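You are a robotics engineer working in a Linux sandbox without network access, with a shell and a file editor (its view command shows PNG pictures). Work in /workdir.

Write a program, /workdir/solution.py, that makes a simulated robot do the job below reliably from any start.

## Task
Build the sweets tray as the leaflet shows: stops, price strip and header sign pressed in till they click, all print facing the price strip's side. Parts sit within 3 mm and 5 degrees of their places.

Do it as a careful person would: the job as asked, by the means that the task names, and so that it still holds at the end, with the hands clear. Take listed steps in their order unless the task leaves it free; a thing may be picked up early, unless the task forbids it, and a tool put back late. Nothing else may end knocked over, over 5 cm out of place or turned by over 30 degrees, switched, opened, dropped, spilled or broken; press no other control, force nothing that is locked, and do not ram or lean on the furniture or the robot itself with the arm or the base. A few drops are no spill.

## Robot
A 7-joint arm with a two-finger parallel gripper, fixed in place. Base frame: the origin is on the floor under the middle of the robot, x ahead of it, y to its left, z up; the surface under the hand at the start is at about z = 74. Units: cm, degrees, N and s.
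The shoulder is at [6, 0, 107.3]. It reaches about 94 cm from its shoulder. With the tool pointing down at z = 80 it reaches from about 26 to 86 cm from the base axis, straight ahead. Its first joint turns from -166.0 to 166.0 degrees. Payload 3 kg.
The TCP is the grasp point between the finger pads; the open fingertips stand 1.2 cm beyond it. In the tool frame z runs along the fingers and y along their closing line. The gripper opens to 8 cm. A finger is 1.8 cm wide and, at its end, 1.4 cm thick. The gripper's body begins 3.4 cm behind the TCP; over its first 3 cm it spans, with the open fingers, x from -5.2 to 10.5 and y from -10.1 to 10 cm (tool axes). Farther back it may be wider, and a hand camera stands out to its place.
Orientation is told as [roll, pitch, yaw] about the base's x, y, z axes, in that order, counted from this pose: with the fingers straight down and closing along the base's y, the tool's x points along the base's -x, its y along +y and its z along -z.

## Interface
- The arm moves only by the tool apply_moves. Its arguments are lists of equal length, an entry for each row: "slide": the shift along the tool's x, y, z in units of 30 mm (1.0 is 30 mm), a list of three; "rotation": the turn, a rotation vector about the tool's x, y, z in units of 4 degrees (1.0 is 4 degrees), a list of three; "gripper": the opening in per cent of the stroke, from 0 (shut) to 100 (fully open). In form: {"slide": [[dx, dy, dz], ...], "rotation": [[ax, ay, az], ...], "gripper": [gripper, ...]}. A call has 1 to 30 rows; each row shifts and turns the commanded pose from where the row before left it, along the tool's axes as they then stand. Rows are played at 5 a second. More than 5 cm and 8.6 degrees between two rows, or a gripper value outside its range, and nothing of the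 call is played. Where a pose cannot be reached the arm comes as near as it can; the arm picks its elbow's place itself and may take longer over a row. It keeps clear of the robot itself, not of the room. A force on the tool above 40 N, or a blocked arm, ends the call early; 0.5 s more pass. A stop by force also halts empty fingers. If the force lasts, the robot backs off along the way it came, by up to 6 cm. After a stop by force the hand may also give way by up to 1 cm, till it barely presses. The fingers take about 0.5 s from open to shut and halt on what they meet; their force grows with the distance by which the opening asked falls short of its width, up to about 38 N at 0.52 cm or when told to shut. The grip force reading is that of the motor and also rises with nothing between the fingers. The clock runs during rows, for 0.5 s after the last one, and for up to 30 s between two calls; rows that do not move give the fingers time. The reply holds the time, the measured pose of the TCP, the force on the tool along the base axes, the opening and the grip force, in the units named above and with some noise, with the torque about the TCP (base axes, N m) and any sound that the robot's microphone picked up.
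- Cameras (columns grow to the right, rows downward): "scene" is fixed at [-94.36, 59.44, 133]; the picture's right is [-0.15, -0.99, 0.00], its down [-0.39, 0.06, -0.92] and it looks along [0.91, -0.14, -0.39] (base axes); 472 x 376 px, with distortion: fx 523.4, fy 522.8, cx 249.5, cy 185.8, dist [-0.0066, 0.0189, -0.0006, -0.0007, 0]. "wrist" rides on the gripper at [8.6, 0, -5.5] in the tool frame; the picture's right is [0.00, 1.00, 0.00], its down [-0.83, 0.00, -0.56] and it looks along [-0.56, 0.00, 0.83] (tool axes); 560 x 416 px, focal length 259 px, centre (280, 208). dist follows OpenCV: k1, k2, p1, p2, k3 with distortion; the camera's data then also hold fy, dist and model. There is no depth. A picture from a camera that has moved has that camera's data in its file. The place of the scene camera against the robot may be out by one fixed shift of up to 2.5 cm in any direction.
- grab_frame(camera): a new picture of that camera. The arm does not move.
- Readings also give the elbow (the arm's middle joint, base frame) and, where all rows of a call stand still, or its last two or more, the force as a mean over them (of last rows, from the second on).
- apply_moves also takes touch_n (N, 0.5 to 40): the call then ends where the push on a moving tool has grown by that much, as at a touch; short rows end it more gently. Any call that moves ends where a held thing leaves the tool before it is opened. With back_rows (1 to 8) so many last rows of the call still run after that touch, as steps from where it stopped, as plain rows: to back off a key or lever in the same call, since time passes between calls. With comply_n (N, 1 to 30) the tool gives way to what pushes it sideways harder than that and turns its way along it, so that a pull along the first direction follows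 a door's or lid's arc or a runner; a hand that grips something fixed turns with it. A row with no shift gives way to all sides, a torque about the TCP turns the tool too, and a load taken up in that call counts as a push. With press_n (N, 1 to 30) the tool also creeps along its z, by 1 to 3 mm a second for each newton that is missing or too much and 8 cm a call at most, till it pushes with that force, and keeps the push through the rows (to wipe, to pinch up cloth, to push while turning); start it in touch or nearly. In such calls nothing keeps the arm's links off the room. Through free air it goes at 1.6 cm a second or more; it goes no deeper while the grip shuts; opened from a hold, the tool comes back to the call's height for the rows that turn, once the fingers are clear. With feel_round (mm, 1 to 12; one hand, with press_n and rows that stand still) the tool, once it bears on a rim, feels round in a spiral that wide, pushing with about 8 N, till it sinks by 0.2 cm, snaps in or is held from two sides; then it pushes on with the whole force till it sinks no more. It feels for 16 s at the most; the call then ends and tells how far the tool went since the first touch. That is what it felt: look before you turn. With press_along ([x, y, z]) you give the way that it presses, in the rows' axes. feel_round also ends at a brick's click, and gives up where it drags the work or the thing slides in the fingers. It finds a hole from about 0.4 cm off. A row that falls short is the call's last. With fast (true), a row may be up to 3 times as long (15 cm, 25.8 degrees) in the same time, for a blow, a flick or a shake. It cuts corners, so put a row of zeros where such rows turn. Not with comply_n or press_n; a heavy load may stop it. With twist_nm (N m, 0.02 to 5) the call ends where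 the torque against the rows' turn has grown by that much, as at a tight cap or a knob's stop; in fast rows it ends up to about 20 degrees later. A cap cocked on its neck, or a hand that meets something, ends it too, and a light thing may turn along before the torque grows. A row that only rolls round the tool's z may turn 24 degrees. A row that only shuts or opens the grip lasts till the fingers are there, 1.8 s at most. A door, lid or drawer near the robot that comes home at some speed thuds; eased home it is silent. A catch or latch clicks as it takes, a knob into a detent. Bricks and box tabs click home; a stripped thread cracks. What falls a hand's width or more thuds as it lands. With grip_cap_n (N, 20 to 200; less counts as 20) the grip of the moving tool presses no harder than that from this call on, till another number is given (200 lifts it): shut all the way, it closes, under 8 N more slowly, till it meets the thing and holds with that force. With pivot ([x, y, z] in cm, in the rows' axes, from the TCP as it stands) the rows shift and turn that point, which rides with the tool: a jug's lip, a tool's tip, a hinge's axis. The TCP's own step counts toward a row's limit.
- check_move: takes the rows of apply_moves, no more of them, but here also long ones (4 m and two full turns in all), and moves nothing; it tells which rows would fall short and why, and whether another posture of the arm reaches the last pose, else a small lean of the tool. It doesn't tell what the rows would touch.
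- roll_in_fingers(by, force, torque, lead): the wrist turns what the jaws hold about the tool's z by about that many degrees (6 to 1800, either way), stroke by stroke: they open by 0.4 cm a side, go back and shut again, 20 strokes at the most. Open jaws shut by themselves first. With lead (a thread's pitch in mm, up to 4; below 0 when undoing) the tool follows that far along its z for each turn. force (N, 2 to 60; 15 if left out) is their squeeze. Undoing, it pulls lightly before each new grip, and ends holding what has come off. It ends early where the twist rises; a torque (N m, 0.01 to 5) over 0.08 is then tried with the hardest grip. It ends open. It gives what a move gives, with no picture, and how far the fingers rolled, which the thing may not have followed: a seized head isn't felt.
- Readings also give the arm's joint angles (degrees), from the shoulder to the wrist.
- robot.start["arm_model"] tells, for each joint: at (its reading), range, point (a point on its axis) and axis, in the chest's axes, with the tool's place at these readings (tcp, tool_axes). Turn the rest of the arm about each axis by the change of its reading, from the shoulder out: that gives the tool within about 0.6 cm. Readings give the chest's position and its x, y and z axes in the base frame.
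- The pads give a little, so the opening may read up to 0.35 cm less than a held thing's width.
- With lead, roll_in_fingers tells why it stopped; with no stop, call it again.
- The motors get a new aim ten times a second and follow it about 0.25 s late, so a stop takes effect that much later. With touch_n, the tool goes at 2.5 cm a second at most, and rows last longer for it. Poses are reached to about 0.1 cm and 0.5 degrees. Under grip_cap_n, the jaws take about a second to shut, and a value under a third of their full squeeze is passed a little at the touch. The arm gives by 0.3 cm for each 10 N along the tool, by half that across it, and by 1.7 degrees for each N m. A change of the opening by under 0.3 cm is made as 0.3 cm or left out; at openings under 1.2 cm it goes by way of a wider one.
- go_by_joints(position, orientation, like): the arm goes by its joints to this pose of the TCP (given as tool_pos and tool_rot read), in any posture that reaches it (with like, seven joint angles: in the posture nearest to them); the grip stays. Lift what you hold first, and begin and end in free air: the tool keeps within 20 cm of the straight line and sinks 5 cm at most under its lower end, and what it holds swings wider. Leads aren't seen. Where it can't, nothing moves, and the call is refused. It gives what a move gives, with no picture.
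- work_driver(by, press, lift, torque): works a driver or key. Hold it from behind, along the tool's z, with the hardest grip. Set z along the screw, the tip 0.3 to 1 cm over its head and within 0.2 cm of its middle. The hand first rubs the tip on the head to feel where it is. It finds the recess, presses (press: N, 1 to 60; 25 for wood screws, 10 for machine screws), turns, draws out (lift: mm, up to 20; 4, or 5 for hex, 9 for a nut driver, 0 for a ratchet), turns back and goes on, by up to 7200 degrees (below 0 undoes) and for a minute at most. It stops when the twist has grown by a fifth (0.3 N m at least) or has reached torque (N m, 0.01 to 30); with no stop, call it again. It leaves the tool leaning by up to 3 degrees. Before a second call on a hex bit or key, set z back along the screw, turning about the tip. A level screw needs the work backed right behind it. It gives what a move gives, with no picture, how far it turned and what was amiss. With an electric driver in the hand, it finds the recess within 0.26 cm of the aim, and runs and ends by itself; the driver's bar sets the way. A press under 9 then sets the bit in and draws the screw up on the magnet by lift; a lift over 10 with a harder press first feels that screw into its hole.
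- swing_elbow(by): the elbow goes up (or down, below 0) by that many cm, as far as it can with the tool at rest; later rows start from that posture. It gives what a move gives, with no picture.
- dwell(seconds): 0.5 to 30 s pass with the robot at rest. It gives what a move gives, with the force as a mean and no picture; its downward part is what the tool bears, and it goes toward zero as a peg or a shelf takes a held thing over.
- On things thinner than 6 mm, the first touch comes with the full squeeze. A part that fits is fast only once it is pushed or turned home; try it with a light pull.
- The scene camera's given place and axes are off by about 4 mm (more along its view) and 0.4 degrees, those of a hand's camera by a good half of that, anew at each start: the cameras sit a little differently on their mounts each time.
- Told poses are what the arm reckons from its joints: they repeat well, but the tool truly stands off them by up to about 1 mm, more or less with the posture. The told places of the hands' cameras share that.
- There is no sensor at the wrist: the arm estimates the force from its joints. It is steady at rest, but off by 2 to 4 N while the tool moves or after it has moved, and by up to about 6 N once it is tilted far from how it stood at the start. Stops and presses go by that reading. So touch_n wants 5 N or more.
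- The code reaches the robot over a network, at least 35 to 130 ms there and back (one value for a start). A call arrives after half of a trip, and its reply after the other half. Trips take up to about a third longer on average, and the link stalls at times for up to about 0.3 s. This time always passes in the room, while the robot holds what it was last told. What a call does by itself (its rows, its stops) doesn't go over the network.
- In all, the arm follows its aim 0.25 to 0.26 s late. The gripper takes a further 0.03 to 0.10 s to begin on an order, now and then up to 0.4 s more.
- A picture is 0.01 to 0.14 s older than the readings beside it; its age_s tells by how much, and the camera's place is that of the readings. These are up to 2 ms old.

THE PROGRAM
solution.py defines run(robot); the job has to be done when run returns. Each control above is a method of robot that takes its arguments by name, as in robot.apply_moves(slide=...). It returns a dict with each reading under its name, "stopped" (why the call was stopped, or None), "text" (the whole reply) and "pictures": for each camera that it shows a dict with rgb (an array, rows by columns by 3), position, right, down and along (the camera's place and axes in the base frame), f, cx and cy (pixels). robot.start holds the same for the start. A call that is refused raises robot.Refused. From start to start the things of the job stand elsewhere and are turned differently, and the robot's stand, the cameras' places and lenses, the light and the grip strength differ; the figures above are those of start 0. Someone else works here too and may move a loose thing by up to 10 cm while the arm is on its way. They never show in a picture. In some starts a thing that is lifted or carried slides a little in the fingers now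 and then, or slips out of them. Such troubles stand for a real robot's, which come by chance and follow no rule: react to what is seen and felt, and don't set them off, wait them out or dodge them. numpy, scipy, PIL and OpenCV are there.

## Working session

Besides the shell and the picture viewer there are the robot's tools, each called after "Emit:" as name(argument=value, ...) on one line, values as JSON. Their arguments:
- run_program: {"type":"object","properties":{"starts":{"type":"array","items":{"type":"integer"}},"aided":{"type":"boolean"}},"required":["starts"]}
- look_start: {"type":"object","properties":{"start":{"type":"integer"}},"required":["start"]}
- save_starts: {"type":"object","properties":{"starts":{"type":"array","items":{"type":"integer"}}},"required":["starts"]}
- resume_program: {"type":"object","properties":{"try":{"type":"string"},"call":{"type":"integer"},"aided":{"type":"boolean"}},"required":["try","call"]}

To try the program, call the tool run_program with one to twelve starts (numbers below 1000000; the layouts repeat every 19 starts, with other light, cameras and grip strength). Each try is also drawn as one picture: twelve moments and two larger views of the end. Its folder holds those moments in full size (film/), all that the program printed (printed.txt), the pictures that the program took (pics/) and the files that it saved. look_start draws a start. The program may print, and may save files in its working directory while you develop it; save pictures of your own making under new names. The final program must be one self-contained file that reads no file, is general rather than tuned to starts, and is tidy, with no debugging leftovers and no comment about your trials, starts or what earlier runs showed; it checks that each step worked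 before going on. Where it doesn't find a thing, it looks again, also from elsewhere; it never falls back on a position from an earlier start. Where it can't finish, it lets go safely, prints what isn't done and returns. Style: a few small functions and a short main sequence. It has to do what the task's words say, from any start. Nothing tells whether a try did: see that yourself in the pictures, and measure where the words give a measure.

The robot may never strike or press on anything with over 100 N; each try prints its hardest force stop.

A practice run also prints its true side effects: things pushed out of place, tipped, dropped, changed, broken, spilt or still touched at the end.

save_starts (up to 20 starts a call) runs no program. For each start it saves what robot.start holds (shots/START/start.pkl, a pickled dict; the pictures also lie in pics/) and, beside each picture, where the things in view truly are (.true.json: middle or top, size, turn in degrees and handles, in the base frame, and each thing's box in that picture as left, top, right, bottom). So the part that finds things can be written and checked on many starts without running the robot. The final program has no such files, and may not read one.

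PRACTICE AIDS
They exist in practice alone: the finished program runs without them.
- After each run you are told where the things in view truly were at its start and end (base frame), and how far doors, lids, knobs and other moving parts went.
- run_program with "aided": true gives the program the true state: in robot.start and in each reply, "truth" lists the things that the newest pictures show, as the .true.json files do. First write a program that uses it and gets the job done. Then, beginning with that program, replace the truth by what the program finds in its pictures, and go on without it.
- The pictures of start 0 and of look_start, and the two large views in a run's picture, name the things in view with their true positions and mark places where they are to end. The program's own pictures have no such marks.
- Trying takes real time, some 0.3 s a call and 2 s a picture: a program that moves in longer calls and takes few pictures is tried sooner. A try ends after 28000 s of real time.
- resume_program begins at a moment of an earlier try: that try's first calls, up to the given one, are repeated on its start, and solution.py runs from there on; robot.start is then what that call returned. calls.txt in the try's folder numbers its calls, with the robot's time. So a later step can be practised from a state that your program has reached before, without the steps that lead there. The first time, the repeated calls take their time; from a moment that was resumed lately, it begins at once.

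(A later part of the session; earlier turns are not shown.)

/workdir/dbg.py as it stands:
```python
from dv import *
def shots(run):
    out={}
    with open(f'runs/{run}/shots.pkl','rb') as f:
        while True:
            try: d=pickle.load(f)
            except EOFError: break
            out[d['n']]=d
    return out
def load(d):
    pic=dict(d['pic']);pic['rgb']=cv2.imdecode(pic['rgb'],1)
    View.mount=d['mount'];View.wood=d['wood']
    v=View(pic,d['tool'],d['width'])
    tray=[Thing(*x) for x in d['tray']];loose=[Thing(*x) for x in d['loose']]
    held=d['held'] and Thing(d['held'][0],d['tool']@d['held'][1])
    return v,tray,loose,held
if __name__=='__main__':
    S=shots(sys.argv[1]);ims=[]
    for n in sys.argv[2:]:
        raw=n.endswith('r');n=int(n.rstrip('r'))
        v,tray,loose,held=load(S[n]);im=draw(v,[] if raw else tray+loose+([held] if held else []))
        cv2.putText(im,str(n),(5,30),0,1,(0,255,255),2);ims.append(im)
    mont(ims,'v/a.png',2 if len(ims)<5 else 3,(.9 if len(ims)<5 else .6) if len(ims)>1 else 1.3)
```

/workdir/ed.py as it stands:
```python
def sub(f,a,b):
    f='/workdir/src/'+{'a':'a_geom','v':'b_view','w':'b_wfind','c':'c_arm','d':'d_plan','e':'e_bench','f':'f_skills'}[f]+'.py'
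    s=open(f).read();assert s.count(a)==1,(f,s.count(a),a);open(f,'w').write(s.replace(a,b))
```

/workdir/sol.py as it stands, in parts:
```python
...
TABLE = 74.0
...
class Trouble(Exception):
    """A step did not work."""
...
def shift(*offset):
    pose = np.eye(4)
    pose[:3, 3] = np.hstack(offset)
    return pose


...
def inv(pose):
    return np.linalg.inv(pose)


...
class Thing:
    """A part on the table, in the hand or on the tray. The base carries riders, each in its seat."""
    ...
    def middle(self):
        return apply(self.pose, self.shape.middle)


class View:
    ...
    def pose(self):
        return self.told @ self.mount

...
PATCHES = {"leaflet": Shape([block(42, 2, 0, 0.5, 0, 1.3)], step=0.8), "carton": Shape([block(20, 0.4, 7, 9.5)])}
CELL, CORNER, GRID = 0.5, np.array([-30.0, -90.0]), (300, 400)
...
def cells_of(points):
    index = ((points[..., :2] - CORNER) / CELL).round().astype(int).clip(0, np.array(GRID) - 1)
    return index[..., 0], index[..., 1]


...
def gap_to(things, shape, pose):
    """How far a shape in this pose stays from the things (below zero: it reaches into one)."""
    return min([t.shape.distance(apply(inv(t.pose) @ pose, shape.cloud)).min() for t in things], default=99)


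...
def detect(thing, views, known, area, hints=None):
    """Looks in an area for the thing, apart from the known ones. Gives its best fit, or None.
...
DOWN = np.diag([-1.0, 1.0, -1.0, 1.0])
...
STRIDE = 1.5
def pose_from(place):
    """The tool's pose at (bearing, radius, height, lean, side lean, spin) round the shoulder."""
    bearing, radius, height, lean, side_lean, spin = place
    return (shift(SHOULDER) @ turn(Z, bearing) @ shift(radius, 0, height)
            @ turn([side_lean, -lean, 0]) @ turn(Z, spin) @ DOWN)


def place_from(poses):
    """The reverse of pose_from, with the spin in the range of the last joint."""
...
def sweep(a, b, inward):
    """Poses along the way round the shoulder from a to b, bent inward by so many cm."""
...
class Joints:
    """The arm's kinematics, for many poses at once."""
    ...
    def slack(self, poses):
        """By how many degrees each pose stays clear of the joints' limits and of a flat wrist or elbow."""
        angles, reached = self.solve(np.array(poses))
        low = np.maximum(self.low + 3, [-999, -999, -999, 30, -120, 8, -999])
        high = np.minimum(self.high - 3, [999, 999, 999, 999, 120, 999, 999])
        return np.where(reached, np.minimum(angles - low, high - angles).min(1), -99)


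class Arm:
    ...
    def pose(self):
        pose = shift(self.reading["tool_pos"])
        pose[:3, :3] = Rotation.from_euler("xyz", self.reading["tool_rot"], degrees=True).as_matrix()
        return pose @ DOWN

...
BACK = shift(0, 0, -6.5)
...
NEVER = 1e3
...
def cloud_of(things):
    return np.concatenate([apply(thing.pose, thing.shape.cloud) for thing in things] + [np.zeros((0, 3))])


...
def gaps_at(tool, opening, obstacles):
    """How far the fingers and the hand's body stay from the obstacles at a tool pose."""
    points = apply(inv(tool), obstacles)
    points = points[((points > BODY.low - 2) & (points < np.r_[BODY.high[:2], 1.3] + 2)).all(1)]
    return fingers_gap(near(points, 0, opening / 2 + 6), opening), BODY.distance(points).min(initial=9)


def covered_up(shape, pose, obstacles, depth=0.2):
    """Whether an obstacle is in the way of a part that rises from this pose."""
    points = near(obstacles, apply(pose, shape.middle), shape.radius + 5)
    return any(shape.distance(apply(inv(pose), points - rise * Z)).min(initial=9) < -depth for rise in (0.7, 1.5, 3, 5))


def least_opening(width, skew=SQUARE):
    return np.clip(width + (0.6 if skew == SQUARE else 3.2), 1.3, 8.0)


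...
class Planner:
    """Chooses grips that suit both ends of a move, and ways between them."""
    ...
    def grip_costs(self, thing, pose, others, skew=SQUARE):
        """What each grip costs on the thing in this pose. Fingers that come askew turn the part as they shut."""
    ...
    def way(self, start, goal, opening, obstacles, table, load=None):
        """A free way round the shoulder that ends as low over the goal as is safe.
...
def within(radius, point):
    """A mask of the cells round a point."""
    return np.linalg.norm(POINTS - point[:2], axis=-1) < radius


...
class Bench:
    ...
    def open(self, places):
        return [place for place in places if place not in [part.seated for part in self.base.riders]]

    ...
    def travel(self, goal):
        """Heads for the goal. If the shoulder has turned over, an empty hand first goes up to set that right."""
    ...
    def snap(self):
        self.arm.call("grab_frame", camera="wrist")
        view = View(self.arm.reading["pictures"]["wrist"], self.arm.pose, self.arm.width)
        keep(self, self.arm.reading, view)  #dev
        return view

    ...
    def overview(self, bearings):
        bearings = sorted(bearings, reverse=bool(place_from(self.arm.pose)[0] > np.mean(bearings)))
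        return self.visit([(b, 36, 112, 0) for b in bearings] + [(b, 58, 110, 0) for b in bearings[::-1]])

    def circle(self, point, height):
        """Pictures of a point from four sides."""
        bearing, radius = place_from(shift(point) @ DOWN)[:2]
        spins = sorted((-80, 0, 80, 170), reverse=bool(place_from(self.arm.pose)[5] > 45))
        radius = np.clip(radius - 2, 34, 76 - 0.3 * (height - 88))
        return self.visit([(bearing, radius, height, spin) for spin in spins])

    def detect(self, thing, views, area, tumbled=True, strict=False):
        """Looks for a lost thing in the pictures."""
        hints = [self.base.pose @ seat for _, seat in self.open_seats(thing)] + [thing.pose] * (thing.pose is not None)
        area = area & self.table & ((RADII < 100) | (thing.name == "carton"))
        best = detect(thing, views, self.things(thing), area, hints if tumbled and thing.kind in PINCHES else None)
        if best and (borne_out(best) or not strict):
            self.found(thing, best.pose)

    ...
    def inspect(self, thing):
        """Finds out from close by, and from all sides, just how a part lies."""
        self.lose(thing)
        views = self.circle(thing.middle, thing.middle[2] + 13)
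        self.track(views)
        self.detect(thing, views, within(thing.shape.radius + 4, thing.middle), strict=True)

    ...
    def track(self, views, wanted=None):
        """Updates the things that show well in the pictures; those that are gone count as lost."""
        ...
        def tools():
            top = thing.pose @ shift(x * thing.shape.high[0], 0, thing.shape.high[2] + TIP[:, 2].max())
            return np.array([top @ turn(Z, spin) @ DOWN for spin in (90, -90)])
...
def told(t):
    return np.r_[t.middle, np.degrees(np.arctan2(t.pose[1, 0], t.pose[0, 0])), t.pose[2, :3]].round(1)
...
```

View /workdir/v/a.png

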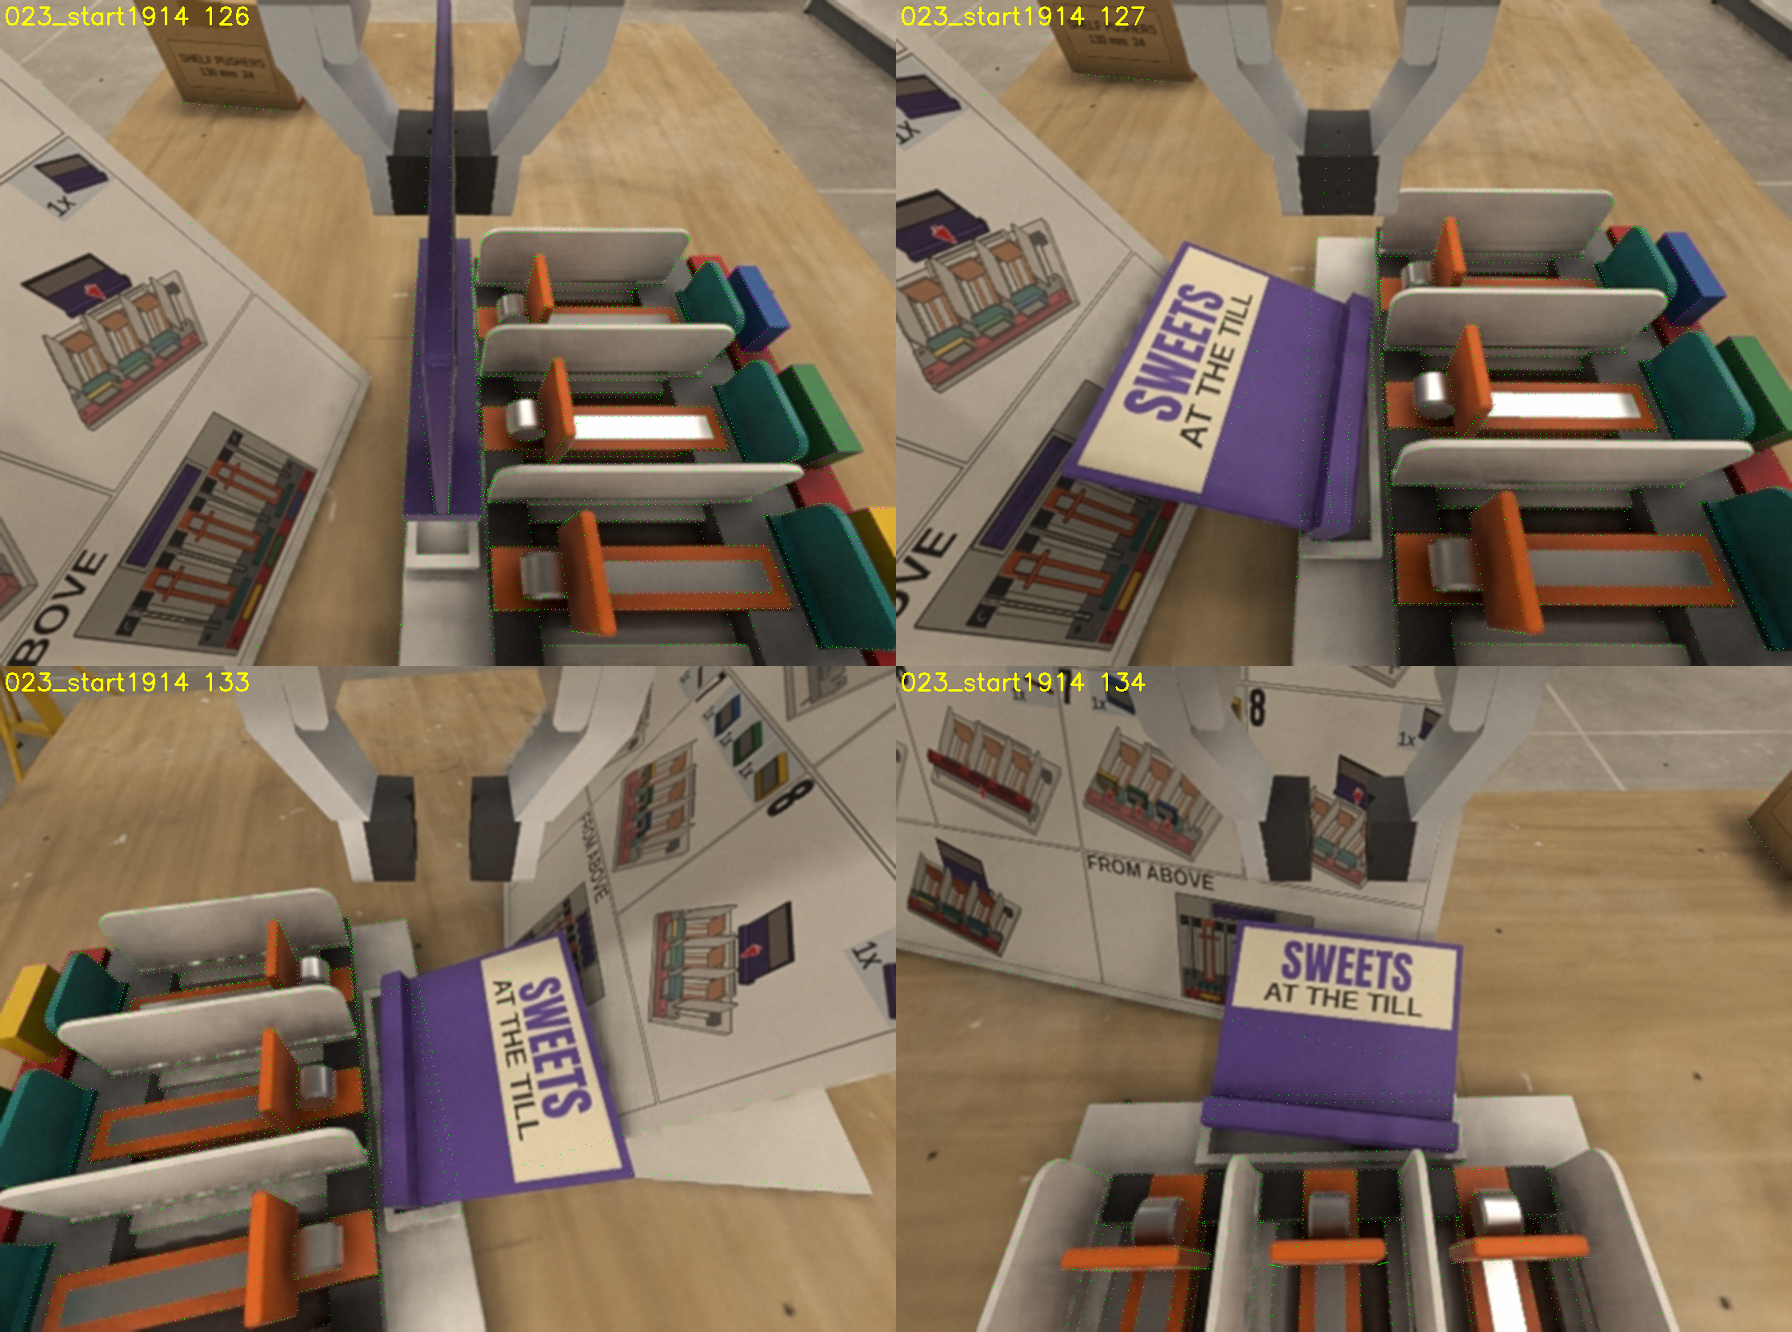

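```bash
cd /workdir && export OMP_NUM_THREADS=1 OPENBLAS_NUM_THREADS=1 && cat tplan.py | head -50; cat dv.py | head -60; cat build.py; cat src/z* 2>/dev/null | head -5; ls
```

```text
from dbg import *
from lay import things
import sol
class R:
    start=pickle.load(open('shots/1/start.pkl','rb'))
t0=time.time();PL=Planner(Joints(R.start));print(time.time()-t0,{k:(len(v[0]),len(SHAPES[k].rests)) for k,v in PL.grips.items()})
sol.Planner=lambda j:PL
D=pickle.load(open('det.pkl','rb'))
for s in (2,7,8,9,12,16):
    d=shots(f"011_start{s}")[17];D[s]=d['tray']+d['loose']
for s in (0,3,4,6,7,11,13,14,15,18):
    S_=shots(f'012_start{s}');d=[d for d in S_.values() if d['tray'] and len(d['loose'])>10][4];D[s]=d['tray']+d['loose']
def bench(s):
    b=Bench(R);b.lost=[]
    T=[Thing(*x) for x in D[s]] if s in D else [Thing(TN[t['name']],tpose(t)) for t in things(s)]
    for t,c in zip([t for t in T if t.name=='tag'],('yellow','green','blue')): t.name=c+' tag'
    b.base=[t for t in T if t.kind=='base'][0];b.loose=[t for t in T if t is not b.base]
    l=apply(inv(b.base.pose),np.dstack([POINTS,np.zeros(GRID)]));c=apply(inv(b.base.pose),np.array([6,0,0.]))
    if abs(c[0])>abs(c[1]): l=l[...,[1,0,2]];c=c[[1,0,2]]
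    b.table=(abs(l[...,0])<70)&(abs(l[...,1]-c[1])>30)&(abs(l[...,1]-c[1])<105)&((l[...,1]-c[1])*c[1]<0)
    return b
def plan(b,places,out):
    def carry(b,m,place):
        t=m.thing;g=PL.grips[t.kind]
        seat=place and next((s for s,goal in zip(seats_of(place),goals_for(b,place)) if np.allclose(goal,m.goal)),None)
        tool=t.pose@g.poses[m.grip]
        if any(m.skew) or not place or m.cost>12 and t.kind!='stop' or m.cost>22 or VERB: out.append(f"{t.kind} r{np.hypot(t.middle[0]-6,t.middle[1]):.0f} c{m.cost:.0f} skew{m.skew} w{g.widths[m.grip]} {g.poses[m.grip][:3,3]} lean{np.degrees(np.arccos(np.clip(-tool[2,2],-1,1))):.0f} {'clear' if not place else '' if seat is not None else 'stage'+str(m.goal[2,:3].round()+0)}")
        try:
            home=pose_from([30,50,95,0,0,0]);PL.way(home,skewed(tool,m.skew)@BACK,3,b.obstacles(),b.table)
            PL.way(shift(0,0,1.5)@tool,shift(0,0,3)@m.goal@g.poses[m.grip],g.widths[m.grip],cloud_of(b.things(t)),b.table,apply(inv(g.poses[m.grip]),t.shape.cloud))
        except Trouble: out.append('NOWAY '+t.kind)
        if seat is not None and place and not any(m.skew): b.seat(t,place,seat)
        elif any(m.skew): t.pose=b.stages(t,[shift(-t.pose[:2,3],-TABLE)@t.pose])[0]
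        else: t.pose=m.goal
    def dr(b,t):
        p=t.drags<4 and PL.drag_for(t,b.things(t),b.table)
        if p: out.append(f'DRAG {t.kind} {place_from(p[0]).round()} {p[1]}');t.drags+=1;t.pose=shift(p[1])@t.pose
        return bool(p)
    sol.carry_out=carry;sol.drag=dr
    while b.open(places):
        if not any(t.name==p[0] for t in b.loose for p in b.open(places)): break
        try: advance(b,b.open(places))
        except Trouble as e: out.append('FAIL '+str(e));return
VERB=False
if __name__=='__main__':
  for s in map(int,sys.argv[1:]):
    b=bench(s);out=[];t0=time.time()
    for places in STEPS: plan(b,places,out)
    print(s,round(time.time()-t0),'; '.join(out),flush=True)
import pickle,glob,time,sys
from mont import mont
src=''.join(open(f'/workdir/src/{n}').read() for n in sorted(__import__('os').listdir('/workdir/src')) if n.endswith('.py'))
src+=open('/workdir/hooks.py').read()
if open('/workdir/sol.py').read()!=src:
    import os;open(f'/tmp/sol{os.getpid()}','w').write(src);os.system(f'cp /tmp/sol{os.getpid()} /workdir/sol.tmp{os.getpid()}; mv /workdir/sol.tmp{os.getpid()} /workdir/sol.py')
from sol import *
import sol
TN={'display tray base':'base','narrow notched rail':'narrow rail','wide notched rail':'wide rail','lane divider':'divider','spring pusher':'pusher','price tag':'tag','front stop':'stop','price strip':'strip','header sign':'header'}
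def tpose(t):
    k=TN[t['name']];x,y,z=t['centre']
    if k=='stop' and z<75:
        P=turn(Z,t['yaw'])@turn(X,97);c=apply(P,SHAPES[k].middle);return shift(x-c[0],y-c[1],74.73)@P
    return shift(x,y,74)@turn(Z,t['yaw'])
def survey(path):
    st,out=pickle.load(open(path+'/survey.pkl','rb'));tr=[]
    for o in out:
        for t in o['truth']:
            if t['name'] in TN and not any(u['name']==t['name'] and np.allclose(u['centre'],t['centre'],atol=1) for u in tr): tr.append(t)
    return st,[View(o['pictures']['wrist'],o['pose'],8.0) for o in out],[Thing(TN[t['name']],tpose(t)) for t in tr]
def draw(v,things,k=2,others=None):
    im=cv2.resize(np.clip(v.image[...,::-1],0,255).astype(np.uint8),None,fx=k,fy=k,interpolation=cv2.INTER_CUBIC)
    for t in things:
        i=v.edges(t,[u for u in things if u is not t])
        for p in (v.project(apply(t.pose,t.shape.edges[i,0]))+.5)*k-.5: im[int(round(p[1])),int(round(p[0]))]=(0,255,0) if t.kind!='tag' else (255,0,255)
    return im[::-1,::-1].copy()
import os,sys,re
src=''.join(open(f'/workdir/src/{n}').read() for n in sorted(os.listdir('/workdir/src')) if n.endswith('.py'))
if 'final' in sys.argv:
    src=''.join(l for l in src.splitlines(True) if not l.rstrip().endswith('#dev'))
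else:
    src+=open('/workdir/hooks.py').read()
    for extra in sys.argv[1:]: src+=open(extra).read()
open('/workdir/solution.py','w').write(src)
compile(src,'solution.py','exec')
print(len(src.splitlines()),'lines')
build.py
crop.py
dbg.py
det.pkl
dev_probe.py
dev_survey.py
dv.py
ed.py
f.sh
fit.pkl
fit0.py
fit1.py
fitlc.py
geo0.py
h1.err
h1.pkl
h2.pkl
hooks.py
lay.py
lib0.py
mont.py
o1.txt
o2.txt
old
ov.py
ov.sh
pics
rect.py
runs
shots
sol.py
solution.py
src
st.py
start0
stats.py
t1.py
t10.py
t11.py
t11a.txt
t11b.txt
t12.py
t13.py
t14.py
t15.py
t16.py
t17.py
t18.py
t19.py
t2.py
t3.py
t4.py
t5.py
t6.py
t7.py
t8.py
t9.py
tdet.py
tfind.py
tint.pkl
tplan.py
track.txt
truthfit.pkl
tsurv.py
two.py
v
x_drag.py
x_drag2.py
x_keys.py
x_probe.py
x_settle.py
```

```bash
cd /workdir && export OMP_NUM_THREADS=1 OPENBLAS_NUM_THREADS=1 && cat hooks.py; cat t19.py | head -40; cat > t20.py <<'E'
from dbg import *
import sol
class R:
    start=pickle.load(open('shots/1/start.pkl','rb'))
PL=Planner(Joints(R.start))
S=shots('023_start1914')
v,tray,loose,held=load(S[134])
views=[load(S[n])[0] for n in (132,133,134,135)]
t=Thing('header')
best=detect(t,views,tray+loose,within(12,np.array([56.9,49.1,0])),[])
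t.pose=best.pose
pickle.dump(best.pose,open('hdr.pkl','wb'))
print(inv(tray[0].pose)@t.pose)
others=tray+loose
print('covered',covered_up(t.shape,t.pose,cloud_of(x for x in loose)), [(x.name,round(gap_to([x],t.shape,t.pose),2)) for x in others if gap_to([x],t.shape,t.pose)<4])
g=PL.grips['header'];tools=t.pose@g.poses
obs=cloud_of(others)
lean=np.degrees(np.arccos(np.clip(-tools[:,2,2],-1,1)));tilt=abs(tools[:,2,1])
for w in np.unique(g.widths):
    k=np.flatnonzero((g.widths==w)&(lean<85))
    print(w,len(k),tilt[k].min(),lean[k].min())
    rows=[]
    for i in k:
        rows.append((*gaps_at(tools[i],least_opening(w),obs),lean[i],tilt[i],PL.joints.slack(tools[i][None])[0],*g.poses[i][:3,3]))
    rows=np.array(rows);rows=rows[np.argsort(-np.minimum(rows[:,0],rows[:,1]))]
    print(rows[:8].round(2))
E
python t20.py
```

```text
import pickle, time, traceback
np.set_printoptions(precision=2, suppress=True, linewidth=200)
DEV = dict(n=0, bench=None, shots=[], truth=[], calls=0)
TN = {'display tray base': 'base', 'narrow notched rail': 'narrow rail', 'wide notched rail': 'wide rail', 'lane divider': 'divider', 'spring pusher': 'pusher', 'price tag': 'tag', 'front stop': 'stop', 'price strip': 'strip', 'header sign': 'header'}
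def log(*a):
    b = DEV['bench']
    print(f"[{b.arm.reading['t'] if b else 0:5.0f} p{DEV['n']}]", *[[x[:200] for x in v if not x.startswith('chest')] if isinstance(v, list) and v and isinstance(v[0], str) else v for v in a])
def offset(a, b, frame):
    d = inv(frame) @ b @ inv(a) @ frame
    return np.r_[d[:3, 3], rotvec(d)]
def told(t):
    return np.r_[t.middle, np.degrees(np.arctan2(t.pose[1, 0], t.pose[0, 0])), t.pose[2, :3]].round(1)
def keep(bench, reply, view):
    DEV['bench'] = bench; DEV['n'] += 1; DEV['truth'] = reply.get('truth', [])
    pic = dict(reply['pictures']['wrist'])
    pic['rgb'] = cv2.imencode('.png', pic['rgb'])[1]
    st = lambda ts: [(t.name, t.pose) for t in ts]
    with open('shots.pkl', 'ab') as f:
        pickle.dump(dict(n=DEV['n'], pic=pic, tool=bench.arm.pose, width=bench.arm.width, mount=View.mount, wood=View.wood, tray=st(bench.base.group * (bench.base not in bench.lost)), loose=st(bench.loose), lost=st(bench.lost),
                     held=bench.held and (bench.held.name, bench.hold), truth=DEV['truth'], t=bench.arm.reading['t'], seats=list(bench.base.riders.values()), places=[t.seated for t in bench.base.riders], first=bench.first_hold, table=np.packbits(bench.table) if bench.table is not None else None), f)
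def wrong(t, pose=None):
    pose = t.pose if pose is None else pose
    m = apply(pose, t.shape.middle)
    c = [u for u in DEV['truth'] if TN.get(u['name']) == t.kind and 'centre' in u]
    if not c: return ''
    u = min(c, key=lambda u: np.linalg.norm(m - u['centre']))
    return f"err {(m - u['centre']).round(1) + 0.} tilt {np.degrees(np.arccos(pose[2, 2].clip(-1, 1))):.0f}/{u['tilt']}"
def note(t, f, show, wanted):
    d = apart(t.pose, f.pose)
    with open('track.txt', 'a') as o:
        print(DEV['n'], t.name.replace(' ', '_'), int(wanted), f'{show:.2f} {f.paint:.2f} {f.edges:.2f} {d[0]:.2f} {d[1]:.1f}', wrong(t, f.pose), file=o)
    if f.paint + f.edges < 1.1 or f.edges < .4 or d[0] > .3:
        log('  see', t.name, f'show {show:.2f} paint {f.paint:.2f} edges {f.edges:.2f} moved {d[0]:.2f} {d[1]:.1f}', wanted, wrong(t, f.pose))
_run = run
def run(robot):
    t = time.time()
    try:
        _run(robot)
    finally:
        log('real time', round(time.time() - t), 'cpu', round(time.process_time()))
        for _ in range(30): print(' ' * 99)
from dbg import *
import glob,os
np.set_printoptions(precision=2,suppress=True,linewidth=200)
data={}
for r in sorted(glob.glob('runs/023_*')+glob.glob('runs/019_*')+glob.glob('runs/017_*')):
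    r=os.path.basename(r);S=shots(r)
    ref=shots('023_start1915')[17] if r.endswith('1934') else S[17]
    tray=[Thing(*x) for x in ref['tray']];loose=[Thing(*x) for x in ref['loose']]
    table=np.unpackbits(S[17]['table']).reshape(GRID)>0
    D=[];W=[]
    for n in range(1,13):
        d=dict(S[n],mount=S[17]['mount'],wood=S[17]['wood']);v,*_=load(d)
        T=tints(v.image)-View.wood
        for t in loose:
            if t.name=='divider':
                p,i=v.faces(t,loose+tray);sk=t.shape.skin[i]
                p=p[(sk[:,2]>2.3)&(sk[:,2]<5.7)&(np.abs(sk[:,1])<5.5)]
                c,rr=v.project(p).round().astype(int).T;D.append(T[rr,c])
        g=POINTS[cv2.erode(table.astype(np.uint8),np.ones((13,13)))>0][::7];g=np.c_[g,np.full(len(g),TABLE)]
        g=g[v.frames(v.project(g))&(apply(inv(v.pose),g)[:,2]>3)];c,rr=v.project(g).round().astype(int).T
        ok=cv2.dilate(v.covered(loose+tray,hand=True).astype(np.uint8),np.ones((5,5)))[rr,c]==0;W.append(T[rr,c][ok])
    D=np.concatenate(D);W=np.concatenate(W);data[r]=(D,W)
    if r.startswith('023') or np.percentile(D[:,1],20)<.13:
        print(r[4:].ljust(10),'div r',np.percentile(D[:,0],[20,50,80]),'b',np.percentile(D[:,1],[5,20,50]),'l',np.percentile(D[:,2],[5,20,50]),'| wood b',np.percentile(W[:,1],[80,95,99]),'l',np.percentile(W[:,2],[5,50,95]))
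pickle.dump(data,open('tint.pkl','wb'))
[    0 p0]   detect header 6 [2.67 0.93 0.85]
[[ 0.99 -0.02  0.13 -0.08]
 [-0.11  0.41  0.91  8.43]
 [-0.07 -0.91  0.4   3.46]
 [ 0.    0.    0.    1.  ]]
covered False [('base', np.float64(0.01)), ('narrow rail', np.float64(0.57)), ('pusher', np.float64(1.67)), ('pusher', np.float64(1.0)), ('pusher', np.float64(0.61)), ('divider', np.float64(3.79)), ('divider', np.float64(1.41)), ('divider', np.float64(0.74)), ('divider', np.float64(3.49)), ('leaflet', np.float64(0.25))]
0.42 68 0.9116715404262288 65.8869580253132
[[  0.48   0.59  77.36   0.91 -99.     5.3    0.     7.  ]
 [  0.48   1.2   77.36   0.91 -99.     5.3    0.     7.  ]
 [  0.41   0.94  83.43   0.91 -99.     5.3    0.     7.  ]
 [  0.41   0.25  83.43   0.91 -99.     5.3    0.     7.  ]
 [  0.47  -0.02  83.43   0.91 -99.     5.3    0.     4.5 ]
 [  0.47  -0.28  83.43   0.91 -99.     5.3    0.     4.5 ]
 [ -0.33   0.48  77.36   0.91 -99.     5.     0.     9.4 ]
 [ -0.33   0.48  77.36   0.91 -99.     5.     0.     9.4 ]]
1.4 72 0.404888695085001 23.9345720860521
[[  0.2   -0.67  23.93   0.4   -4.11  -4.8   -1.85   0.7 ]
 [  0.2   -0.67  23.93   0.4  -10.43  -4.8   -1.85   0.7 ]
 [ -0.17  -0.92  27.67   0.4   -3.79   0.    -1.85   0.7 ]
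 [ -0.17  -0.92  27.67   0.4   -3.79   0.    -1.85   0.7 ]
 [  0.2   -0.94  23.93   0.4  -10.47  -4.8   -1.55   0.7 ]
 [  0.2   -0.94  23.93   0.4   -4.21  -4.8   -1.55   0.7 ]
 [  0.09  -1.17  29.36   0.4   15.59  -4.8   -1.85   0.7 ]
 [  0.09  -1.17  29.36   0.4  -41.01  -4.8   -1.85   0.7 ]]
```

```bash
cd /workdir && for d in runs/01[3-9]_* runs/02*_*; do grep -hE "slipped out" $d/printed.txt | grep -v Trouble: | sed "s|^|${d#runs/} |" | cut -c1-120; done | head -70; ls runs | cut -c1-3 | uniq -c | tr '\n' ' '; echo; for d in runs/01[3-9]_* runs/02*_*; do grep -hE "^Stopped" $d/printed.txt | sed "s|^|${d#runs/} |" | cut -c1-140; done
```

```text
023_start1911     raise Trouble(f"the {self.held.name} slipped out")
023_start1914 Trying again: the header slipped out.
      1 002       1 003       1 004       1 005       1 006       7 007       1 008       2 009       1 010       6 011      10 012       4 013       1 014       1 015       1 016      12 017       1 018      12 019      12 020       1 021       1 022      12 023 
017_start17 Stopped: no way to bring the divider to its seat. Not set in: ['divider', 'stop', 'stop', 'stop', 'strip', 'yellow tag', 'green 
020_start1912 Stopped: the header has shifted. Not set in: ['header']. Not clicked: [].
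023_start1914 Stopped: no way to bring the header to its seat. Not set in: ['header']. Not clicked: [].
023_start1934 Stopped: the arm did not get to its pose. Not set in: ['wide rail', 'narrow rail', 'pusher', 'pusher', 'pusher', 'divider', 'd
```

```bash
cd /workdir && grep -nE "Trying|TROUBLE|MOVE|DRAG|LOST|found|travel" runs/023_start1912/printed.txt | awk -F'[][]' '{split($2,a," "); if (a[1]=="" || (a[1]>440 && a[1]<720)) print}' | cut -c1-200 | head -90
```

```text
128:Trying again: the arm was stopped on its way (stopped in row 4: the held thing left the tool; the commanded pose is now the measured one).
146:[  448 p63] travel [-12.  68.  85.   0.   0.  12.] top 16.4 end 4.0
152:[  469 p66] DRAG divider [ 76.1   6.9  74.6 -89.3   1.    0.   -0.2] [ 4.98 71.34 75.89 -0.    0.   90.62] [4.33 2.5  0.  ]
153:[  469 p66] travel [ 5. 71. 82. -0.  0. 91.] top 13.5 end 0.0
157:[  498 p67] LOST divider
158:[  498 p67] travel [  7.  73.  88.  -0.   0. 170.] top 13.6 end 0.0
159:[  504 p68] travel [ 7. 73. 88. -0.  0. 80.] top 13.6 end 0.0
160:[  508 p69] travel [ 7. 73. 88. -0.  0.  0.] top 13.7 end 0.0
161:[  513 p70] travel [  7.  73.  88.  -0.   0. -80.] top 13.6 end 0.0
163:[  520 p71]   found divider [ 80.6   9.4  74.7 -89.4   1.   -0.   -0.2] None err [ 0.  -0.1  0.1] tilt 99/99
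164:[  520 p71] MOVE divider [ 80.6   9.4  74.7 -89.4   1.   -0.   -0.2] cost 26.6 grip [ 1.65 -3.3   0.4 ] 0.8 lean 9 skew (0, 0) ('stage', array([ 0.99,  0.  , -0.16]))
165:[  520 p71] travel [ 8. 79. 83.  1.  9. -7.] top 13.6 end 0.0
167:[  545 p73] travel [-43.  73.  79.   7.   6. -47.] top 13.8 end 0.0
170:[  562 p74]   found divider [ 56.5 -46.5  74.6 180.    1.    0.   -0.2] None err [ 0.  -0.1 -2.5] tilt 99/99
171:[  562 p75] MOVE divider [  56.6  -46.6   74.6 -178.9    1.     0.    -0.2] cost 20.3 grip [1.93 0.   0.4 ] 0.8 lean 33 skew (0, 0) ('stage', array([ 0., -1.,  0.]))
172:[  562 p75] travel [-44.  72.  82. -17.  28. 137.] top 13.0 end 0.0
174:[  592 p77] travel [ 47.  67.  83.  40. -42. 133.] top 11.8 end 0.0
177:[  609 p78]   found divider [ 54.   46.   80.4 180.    0.   -1.    0. ] None err [ 0.1  0.  -2.5] tilt 90/90
179:[  609 p79] LOST divider
180:[  609 p79] TROUBLE  []
181:Trying again: the divider is not where it was.
182:[  613 p79] travel [ 44.  64. 102.  -0.   0. 170.] top 28.0 end 0.0
184:[  620 p80] travel [ 44.  64. 102.  -0.   0.  80.] top 28.0 end 0.0
185:[  624 p81] travel [ 44.  64. 102.  -0.   0.   0.] top 28.0 end 0.0
186:[  628 p82] travel [ 44.  64. 102.  -0.   0. -80.] top 28.0 end 0.0
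188:[  632 p83]   found divider [  60.9   47.    74.6 -101.2    1.    -0.    -0.2] None err [ 0.  -0.1  0. ] tilt 99/99
189:[  632 p83] LOST divider
190:[  632 p83] travel [ 41.  70.  88.  -0.   0. -80.] top 28.0 end 0.0
191:[  641 p84] travel [41. 70. 88. -0.  0.  0.] top 13.6 end 0.0
192:[  644 p85] travel [41. 70. 88. -0.  0. 80.] top 13.6 end 0.0
193:[  649 p86] travel [ 41.  70.  88.  -0.   0. 170.] top 13.6 end 0.0
195:[  656 p87]   found divider [60.9 47.1 74.6 78.7 -1.  -0.  -0.2] None err [0. 0. 0.] tilt 99/99
196:[  656 p87] MOVE divider [60.9 47.1 74.6 78.7 -1.  -0.  -0.2] cost 20.6 grip [-1.93  0.    0.4 ] 0.8 lean 37 skew (0, 0) ('stage', array([ 0., -1.,  0.]))
197:[  656 p87] travel [ 44.  71.  82.  27. -25. 122.] top 13.6 end 0.0
199:[  684 p89] travel [-45.  69.  83.  38.  39.  45.] top 16.6 end 0.0
203:[  706 p90]   found divider [ 56.5 -46.5  80.4   0.    0.   -1.    0. ] None err [-0.3 -0.1 -3. ] tilt 90/89
204:[  706 p91] MOVE divider [ 56.4 -46.5  80.4   1.4   0.   -1.    0. ] cost 10.8 grip [0.  0.  5.3] 0.3 lean 58 skew (0, 0) ('stage', array([0., 0., 1.]))
205:[  706 p91] TROUBLE  []
206:Trying again: no free way for the hand.
207:[  713 p91] MOVE divider [ 56.4 -46.5  80.4   1.4   0.   -1.    0. ] cost 11.6 grip [0.  2.  5.3] 0.3 lean 58 skew (0, 0) ('stage', array([0., 0., 1.]))
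208:[  713 p91] TROUBLE  []
209:Trying again: no free way for the hand.
210:[  713 p91] MOVE divider [ 56.4 -46.5  80.4   1.4   0.   -1.    0. ] cost 11.6 grip [ 0.  -2.   5.3] 0.3 lean 58 skew (0, 0) ('stage', array([0., 0., 1.]))
211:[  713 p91] TROUBLE  []
212:Trying again: no free way for the hand.
213:[  713 p91] MOVE divider [ 56.4 -46.5  80.4   1.4   0.   -1.    0. ] cost 12.4 grip [ 0.  -4.   4.2] 0.3 lean 58 skew (0, 0) ('stage', array([0., 0., 1.]))
214:[  713 p91] TROUBLE  []
215:Trying again: no free way for the hand.
216:[  713 p91] MOVE divider [ 56.4 -46.5  80.4   1.4   0.   -1.    0. ] cost 12.4 grip [ 0.  -4.   4.2] 0.3 lean 42 skew (0, 0) ('stage', array([0., 0., 1.]))
217:[  713 p91] travel [-39.  65.  89.  27. -32. 131.] top 17.4 end 0.2
229:Trying again: the arm was stopped on its way (stopped in row 4: the held thing left the tool; the commanded pose is now the measured one).
258:Trying again: the arm was stopped on its way (stopped in row 24: the held thing left the tool; the commanded pose is now the measured one).
368:Trying again: the arm was stopped on its way (stopped in row 23: the held thing left the tool; the commanded pose is now the measured one).
```

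```bash
cd /workdir && export OMP_NUM_THREADS=1 OPENBLAS_NUM_THREADS=1 && cat > t21.py <<'E'
from dbg import *
import sol
class R:
    start=pickle.load(open('shots/1/start.pkl','rb'))
PL=Planner(Joints(R.start))
S=shots('023_start1912');d=S[91]
v,tray,loose,held=load(d)
t=[x for x in loose if x.name=='divider' and x.middle[2]>79][0]
table=np.unpackbits(d['table']).reshape(GRID)>0
g=PL.grips['divider'];others=[x for x in tray+loose if x is not t]
c=PL.grip_costs(t,t.pose,others)
print('start',place_from(d['tool']),PL.joints.slack([d['tool']]))
for k in np.argsort(c)[:40]:
    goal=t.pose@g.poses[k]@BACK
    try: PL.way(d['tool'],goal,2,cloud_of(tray+loose),table);ok=True
    except Trouble: ok=False
    if not ok:
        print(c[k].round(1),place_from(goal),PL.joints.slack([shift(0,0,z)@goal for z in (0,3,6,9)]))
        tools=sweep(d['tool'],goal,0);print('   ',PL.joints.slack(tools[::3]).round())
E
python t21.py; cat x_drag.py | head -40
```

```text
start [-48.57  65.53  83.94  36.94  41.16  48.65] [24.67]

def _run(robot):
    bench = Bench(robot)
    bench.survey()
    stops = sorted((t for t in bench.loose if t.kind == 'stop' and t.pose[2, 2] < .5), key=lambda t: (-bench.planner.grip_costs(t, t.pose, bench.things(t)).min(), -np.hypot(t.middle[0] - 6, t.middle[1])))
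    pushers = sorted((t for t in bench.loose if t.kind == 'pusher'), key=lambda t: -np.hypot(t.middle[0] - 6, t.middle[1]))
    for t in stops[:1] + stops[:2] + pushers[:1]:
        try:
            log('RESULT', drag(bench, t), told(t), bench.planner.grip_costs(t, t.pose, bench.things(t)).min())
        except Trouble as e:
            log('TROUBLE', e)
```

```bash
cd /workdir && export OMP_NUM_THREADS=1 OPENBLAS_NUM_THREADS=1 && sed -i 's/np.argsort(c)\[:40\]/np.flatnonzero(c<NEVER)/' t21.py && python t21.py | head -30; sed -n 200,222p runs/023_start1912/printed.txt | cut -c1-220
```

```text
start [-48.57  65.53  83.94  36.94  41.16  48.65] [24.67]
[  698 p89]   twist 58.7 [-58.4, 39.8, 9.6, 104.4, 92.5, 34.6, -133.9]
[  698 p90]   in hand [ 0.03 -0.01 -0.08 -0.5   1.22  0.17] [1.12 0.87 0.9  0.78]  w 0.68 err [-0.1  0.   0. ] tilt 89/89
[  702 p90]   set down False [0.3, 1.6, 3.3] 0.05
[  706 p90]   found divider [ 56.5 -46.5  80.4   0.    0.   -1.    0. ] None err [-0.3 -0.1 -3. ] tilt 90/89
[  706 p91] MOVE divider [ 56.4 -46.5  80.4   1.4   0.   -1.    0. ] cost 10.8 grip [0.  0.  5.3] 0.3 lean 58 skew (0, 0) ('stage', array([0., 0., 1.]))
[  706 p91] TROUBLE  []
Trying again: no free way for the hand.
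[  713 p91] MOVE divider [ 56.4 -46.5  80.4   1.4   0.   -1.    0. ] cost 11.6 grip [0.  2.  5.3] 0.3 lean 58 skew (0, 0) ('stage', array([0., 0., 1.]))
[  713 p91] TROUBLE  []
Trying again: no free way for the hand.
[  713 p91] MOVE divider [ 56.4 -46.5  80.4   1.4   0.   -1.    0. ] cost 11.6 grip [ 0.  -2.   5.3] 0.3 lean 58 skew (0, 0) ('stage', array([0., 0., 1.]))
[  713 p91] TROUBLE  []
Trying again: no free way for the hand.
[  713 p91] MOVE divider [ 56.4 -46.5  80.4   1.4   0.   -1.    0. ] cost 12.4 grip [ 0.  -4.   4.2] 0.3 lean 58 skew (0, 0) ('stage', array([0., 0., 1.]))
[  713 p91] TROUBLE  []
Trying again: no free way for the hand.
[  713 p91] MOVE divider [ 56.4 -46.5  80.4   1.4   0.   -1.    0. ] cost 12.4 grip [ 0.  -4.   4.2] 0.3 lean 42 skew (0, 0) ('stage', array([0., 0., 1.]))
[  713 p91] travel [-39.  65.  89.  27. -32. 131.] top 17.4 end 0.2
[  736 p91]   twist 59.0 [-18.4, 27.2, -19.2, 115.9, -66.0, 27.1, -67.3]
[  742 p93]   gripped 0.25 0.3 35.7 [0.3, 0.5, 0.9] [ 0.09  0.05 -0.01  0.14 -0.4  -0.27]
[  744 p93] travel [-37.  73.  81.   6.  48.  82.] top 14.0 end 0.0
[  754 p94]   in hand [-0.06  0.03 -0.06  0.19 -0.28  0.11] [0.95 0.35 0.71 0.69]  w 0.25 err [ 0.   0.  -0.1] tilt 0/0
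[  757 p94]   set down False [-0.2, 2.3, 3.2] 0.01
```

```bash
cd /workdir && export OMP_NUM_THREADS=1 OPENBLAS_NUM_THREADS=1 && cat >> t21.py <<'E'
print(told(t),(c<NEVER).sum(),[x[0] for x in d['lost']])
for k in np.flatnonzero(c<NEVER):
    tool=t.pose@g.poses[k];lean=np.degrees(np.arccos(-tool[2,2]))
    if 55<lean<60: print(c[k].round(1),g.poses[k][:3,3],place_from(tool@BACK),PL.joints.slack([shift(0,0,z)@tool@BACK for z in (0,3,6,9)]))
E
python t21.py | head -30; grep -n "t=7[01]\|^ *[0-9]* *70[0-9]\." runs/023_start1912/calls.txt | head; sed -n 1,3p runs/023_start1912/calls.txt | cut -c1-200
```

```text
start [-48.57  65.53  83.94  36.94  41.16  48.65] [24.67]
[ 56.5 -46.5  80.4   0.    0.   -1.    0. ] 53 []
3.7 [ 0.  -5.4  4.2] [-38.3   64.35  89.24  35.94 -45.52 128.3 ] [29.17 31.31 33.61 36.04]
3.7 [ 0.  -5.4  5.3] [-37.52  63.67  89.24  35.32 -46.   127.52] [29.63 31.75 34.03 36.44]
3.4 [ 0.  -4.   4.2] [-38.3   64.35  87.84  35.94 -45.52 128.3 ] [28.23 30.29 32.52 34.89]
3.4 [ 0.  -4.   5.3] [-37.52  63.67  87.84  35.32 -46.   127.52] [28.7  30.74 32.95 35.3 ]
3.0 [ 0.  -2.   5.3] [-37.52  63.67  85.84  35.32 -46.   127.52] [27.45 29.36 31.46 33.72]
2.6 [0.  0.  5.3] [-37.52  63.67  83.84  35.32 -46.   127.52] [26.3  28.06 30.04 32.2 ]
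3.0 [0.  2.  5.3] [-37.52  63.67  81.84  35.32 -46.   127.52] [25.26 26.86 28.7  30.74]
350:350 702.1 s apply_moves
351:351 703.6 s apply_moves
352:352 705.7 s apply_moves
353:353 705.8 s grab_frame
1 6.5 s apply_moves
2 8.9 s apply_moves
3 9.1 s grab_frame
```

```bash
cd /workdir && export OMP_NUM_THREADS=1 OPENBLAS_NUM_THREADS=1 && cp -r src old/src_024 && cat ed.py && cat > e1.py <<'E'
from ed import sub
sub('a','''class Trouble(Exception):
    """A step did not work."""
''','''class Trouble(Exception):
    """A step did not work."""


class OutOfReach(Trouble):
    """The hand cannot get to a pose."""
''')
sub('c','''def sweep(a, b, inward):
    """Poses along the way round the shoulder from a to b, bent inward by so many cm."""
    start, end = place_from(a), place_from(b)
    change = np.abs(end - start)
    length = max(np.hypot(change[0] * 1.3, change[1] + 2.5 * abs(inward)), change[[0, 3, 4, 5]].sum() / 2)
    return np.array([pose_from(start + (end - start) * part - [0, inward * np.sin(np.pi * part), 0, 0, 0, 0])
                     for part in np.linspace(0, 1, int(length / STRIDE) + 2)])
''','''def sweep(a, b, inward, upright):
    """Poses along the way round the shoulder from a to b, bent inward by so many cm and perhaps upright half way."""
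    start, end = place_from(a), place_from(b)
    bend = np.r_[0, inward, 0, upright * (start + end)[3:5] / 2, 0]
    change = np.abs(end - start) + 2.5 * np.abs(bend)
    length = max(np.hypot(change[0] * 1.3, change[1]), change[[0, 3, 4, 5]].sum() / 2)
    return np.array([pose_from(start + (end - start) * part - bend * np.sin(np.pi * part))
                     for part in np.linspace(0, 1, int(length / STRIDE) + 2)])
''')
sub('d','''        for inward in (0, 7, -7, 14, -14, 22):
            tools = sweep(start, goal, inward)
''','''        for inward, upright in itertools.product((0, 7, -7, 14, -14, 22), (False, True)):
            tools = sweep(start, goal, inward, upright)
''')
sub('d','''            cost = len(tools) + 0.15 * (tools[:, 2, 3] - TABLE).sum()
''','''            cost = len(tools) + 0.15 * (tools[:, 2, 3] - TABLE).sum() + 20 * upright
''')
sub('d','''        raise Trouble("no free way for the hand")''','''        raise OutOfReach("no free way for the hand")''')
sub('e','''            raise Trouble("the arm did not get to its pose")''','''            raise OutOfReach("the arm did not get to its pose")''')
sub('e','''            if self.planner.joints.slack([goal])[0] > 0:
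                self.travel(goal)
                views.append(self.snap())
''','''            with contextlib.suppress(OutOfReach):
                if self.planner.joints.slack([goal])[0] > 0:
                    self.travel(goal)
                    views.append(self.snap())
''')
sub('e','''        for thing in [t for t in self.lost if t.name in needed or t.name not in PATCHES and t not in self.sought]:
            for wide in (False, True):
                if thing in self.lost and (wide or thing.pose is not None):
                    views = self.overview(range(-78, 123, 25)) if wide else self.circle(thing.middle, 102)
                    self.track(views)
                    self.detect(thing, views, wide or within(25, thing.middle))
                    if thing in self.loose:
                        self.inspect(thing)
''','''        bearings = [b for b in range(-78, 123, 25) if self.table[cells_of(pose_from([b, 55, 0, 0, 0, 0])[:3, 3])]]
        for thing in [t for t in self.lost if t.name in needed or t.name not in PATCHES and t not in self.sought]:
            for wide in (False, True):
                if thing in self.lost and (wide or thing.pose is not None):
                    views = self.overview(bearings) if wide else self.circle(thing.middle, 102)
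                    self.track(views)
                    self.detect(thing, views, wide or within(25, thing.middle))
                    if thing not in self.lost and thing is not self.base:
                        self.inspect(thing)
''')
E
python e1.py && grep -n "drag" src/*.py | cut -c1-140; python - <<'E'
from dbg import *
for r in ['023_start1912','023_start1914','023_start1934','023_start1900','023_start1917']:
    d=shots(r)[17];table=np.unpackbits(d['table']).reshape(GRID)>0
    print(r,[b for b in range(-78,123,25) if table[cells_of(pose_from([b,55,0,0,0,0])[:3,3])]], [round(place_from(shift(p[:3,3])@DOWN)[0]) for n,p in d['loose'] if n not in PATCHES])
E
```

```text
def sub(f,a,b):
    f='/workdir/src/'+{'a':'a_geom','v':'b_view','w':'b_wfind','c':'c_arm','d':'d_plan','e':'e_bench','f':'f_skills'}[f]+'.py'
    s=open(f).read();assert s.count(a)==1,(f,s.count(a),a);open(f,'w').write(s.replace(a,b))
src/b_view.py:13:        self.drags = 0
src/d_plan.py:165:    def drag_for(self, thing, others, table):
src/d_plan.py:181:        tool, drags = tools[costs.argmin()], []
src/d_plan.py:189:                drags.append((min(self.grip_costs(thing, goal, others).min(), 15) + strain - min(gaps[-1], 5), offset))
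src/d_plan.py:190:        return (shift(0, 0, -0.4) @ tool, min(drags, key=lambda drag: drag[0])[1]) if drags else None
src/f_skills.py:80:def drag(bench, thing):
src/f_skills.py:82:    arm, plan = bench.arm, thing.drags < 4 and bench.planner.drag_for(thing, bench.things(thing), bench.table)
src/f_skills.py:87:    thing.drags += 1
src/f_skills.py:98:            log('  dragged', (arm.pose - tool)[:3, 3], arm.reading['contact_force'], arm.reading['text'].split('\n')[12:]
src/f_skills.py:293:        if any(drag(bench, thing) for thing, _ in pairs):
023_start1912 [-28, -3, 22] [-25, 23, -11, -12, -47, -40, -32, 32, 14, 19, -24, -26, -31, 24, 18, 25, 9]
023_start1914 [-3, 22, 47, 72, 97] [20, 92, 44, 43, 17, 14, 4, 77, 77, 75, 27, 2, -5, 87, 63, 65, 71]
023_start1934 [-28, -3, 22, 47] [-27, 29, -5, -12, -34, -28, -37, 13, 26, 3, -46, -36, -42, 20]
023_start1900 [-3, 22, 47, 72, 97] [35, 97, 59, 63, 21, 25, 27, 79, 85, 90, 13, 27, 37, 83, 78, 71, 72]
023_start1917 [-3, 22, 47, 72] [28, 79, 44, 30, 17, 24, 10, 80, 83, 87, 0, 4, 11, 67, 74, 71, 73]
```

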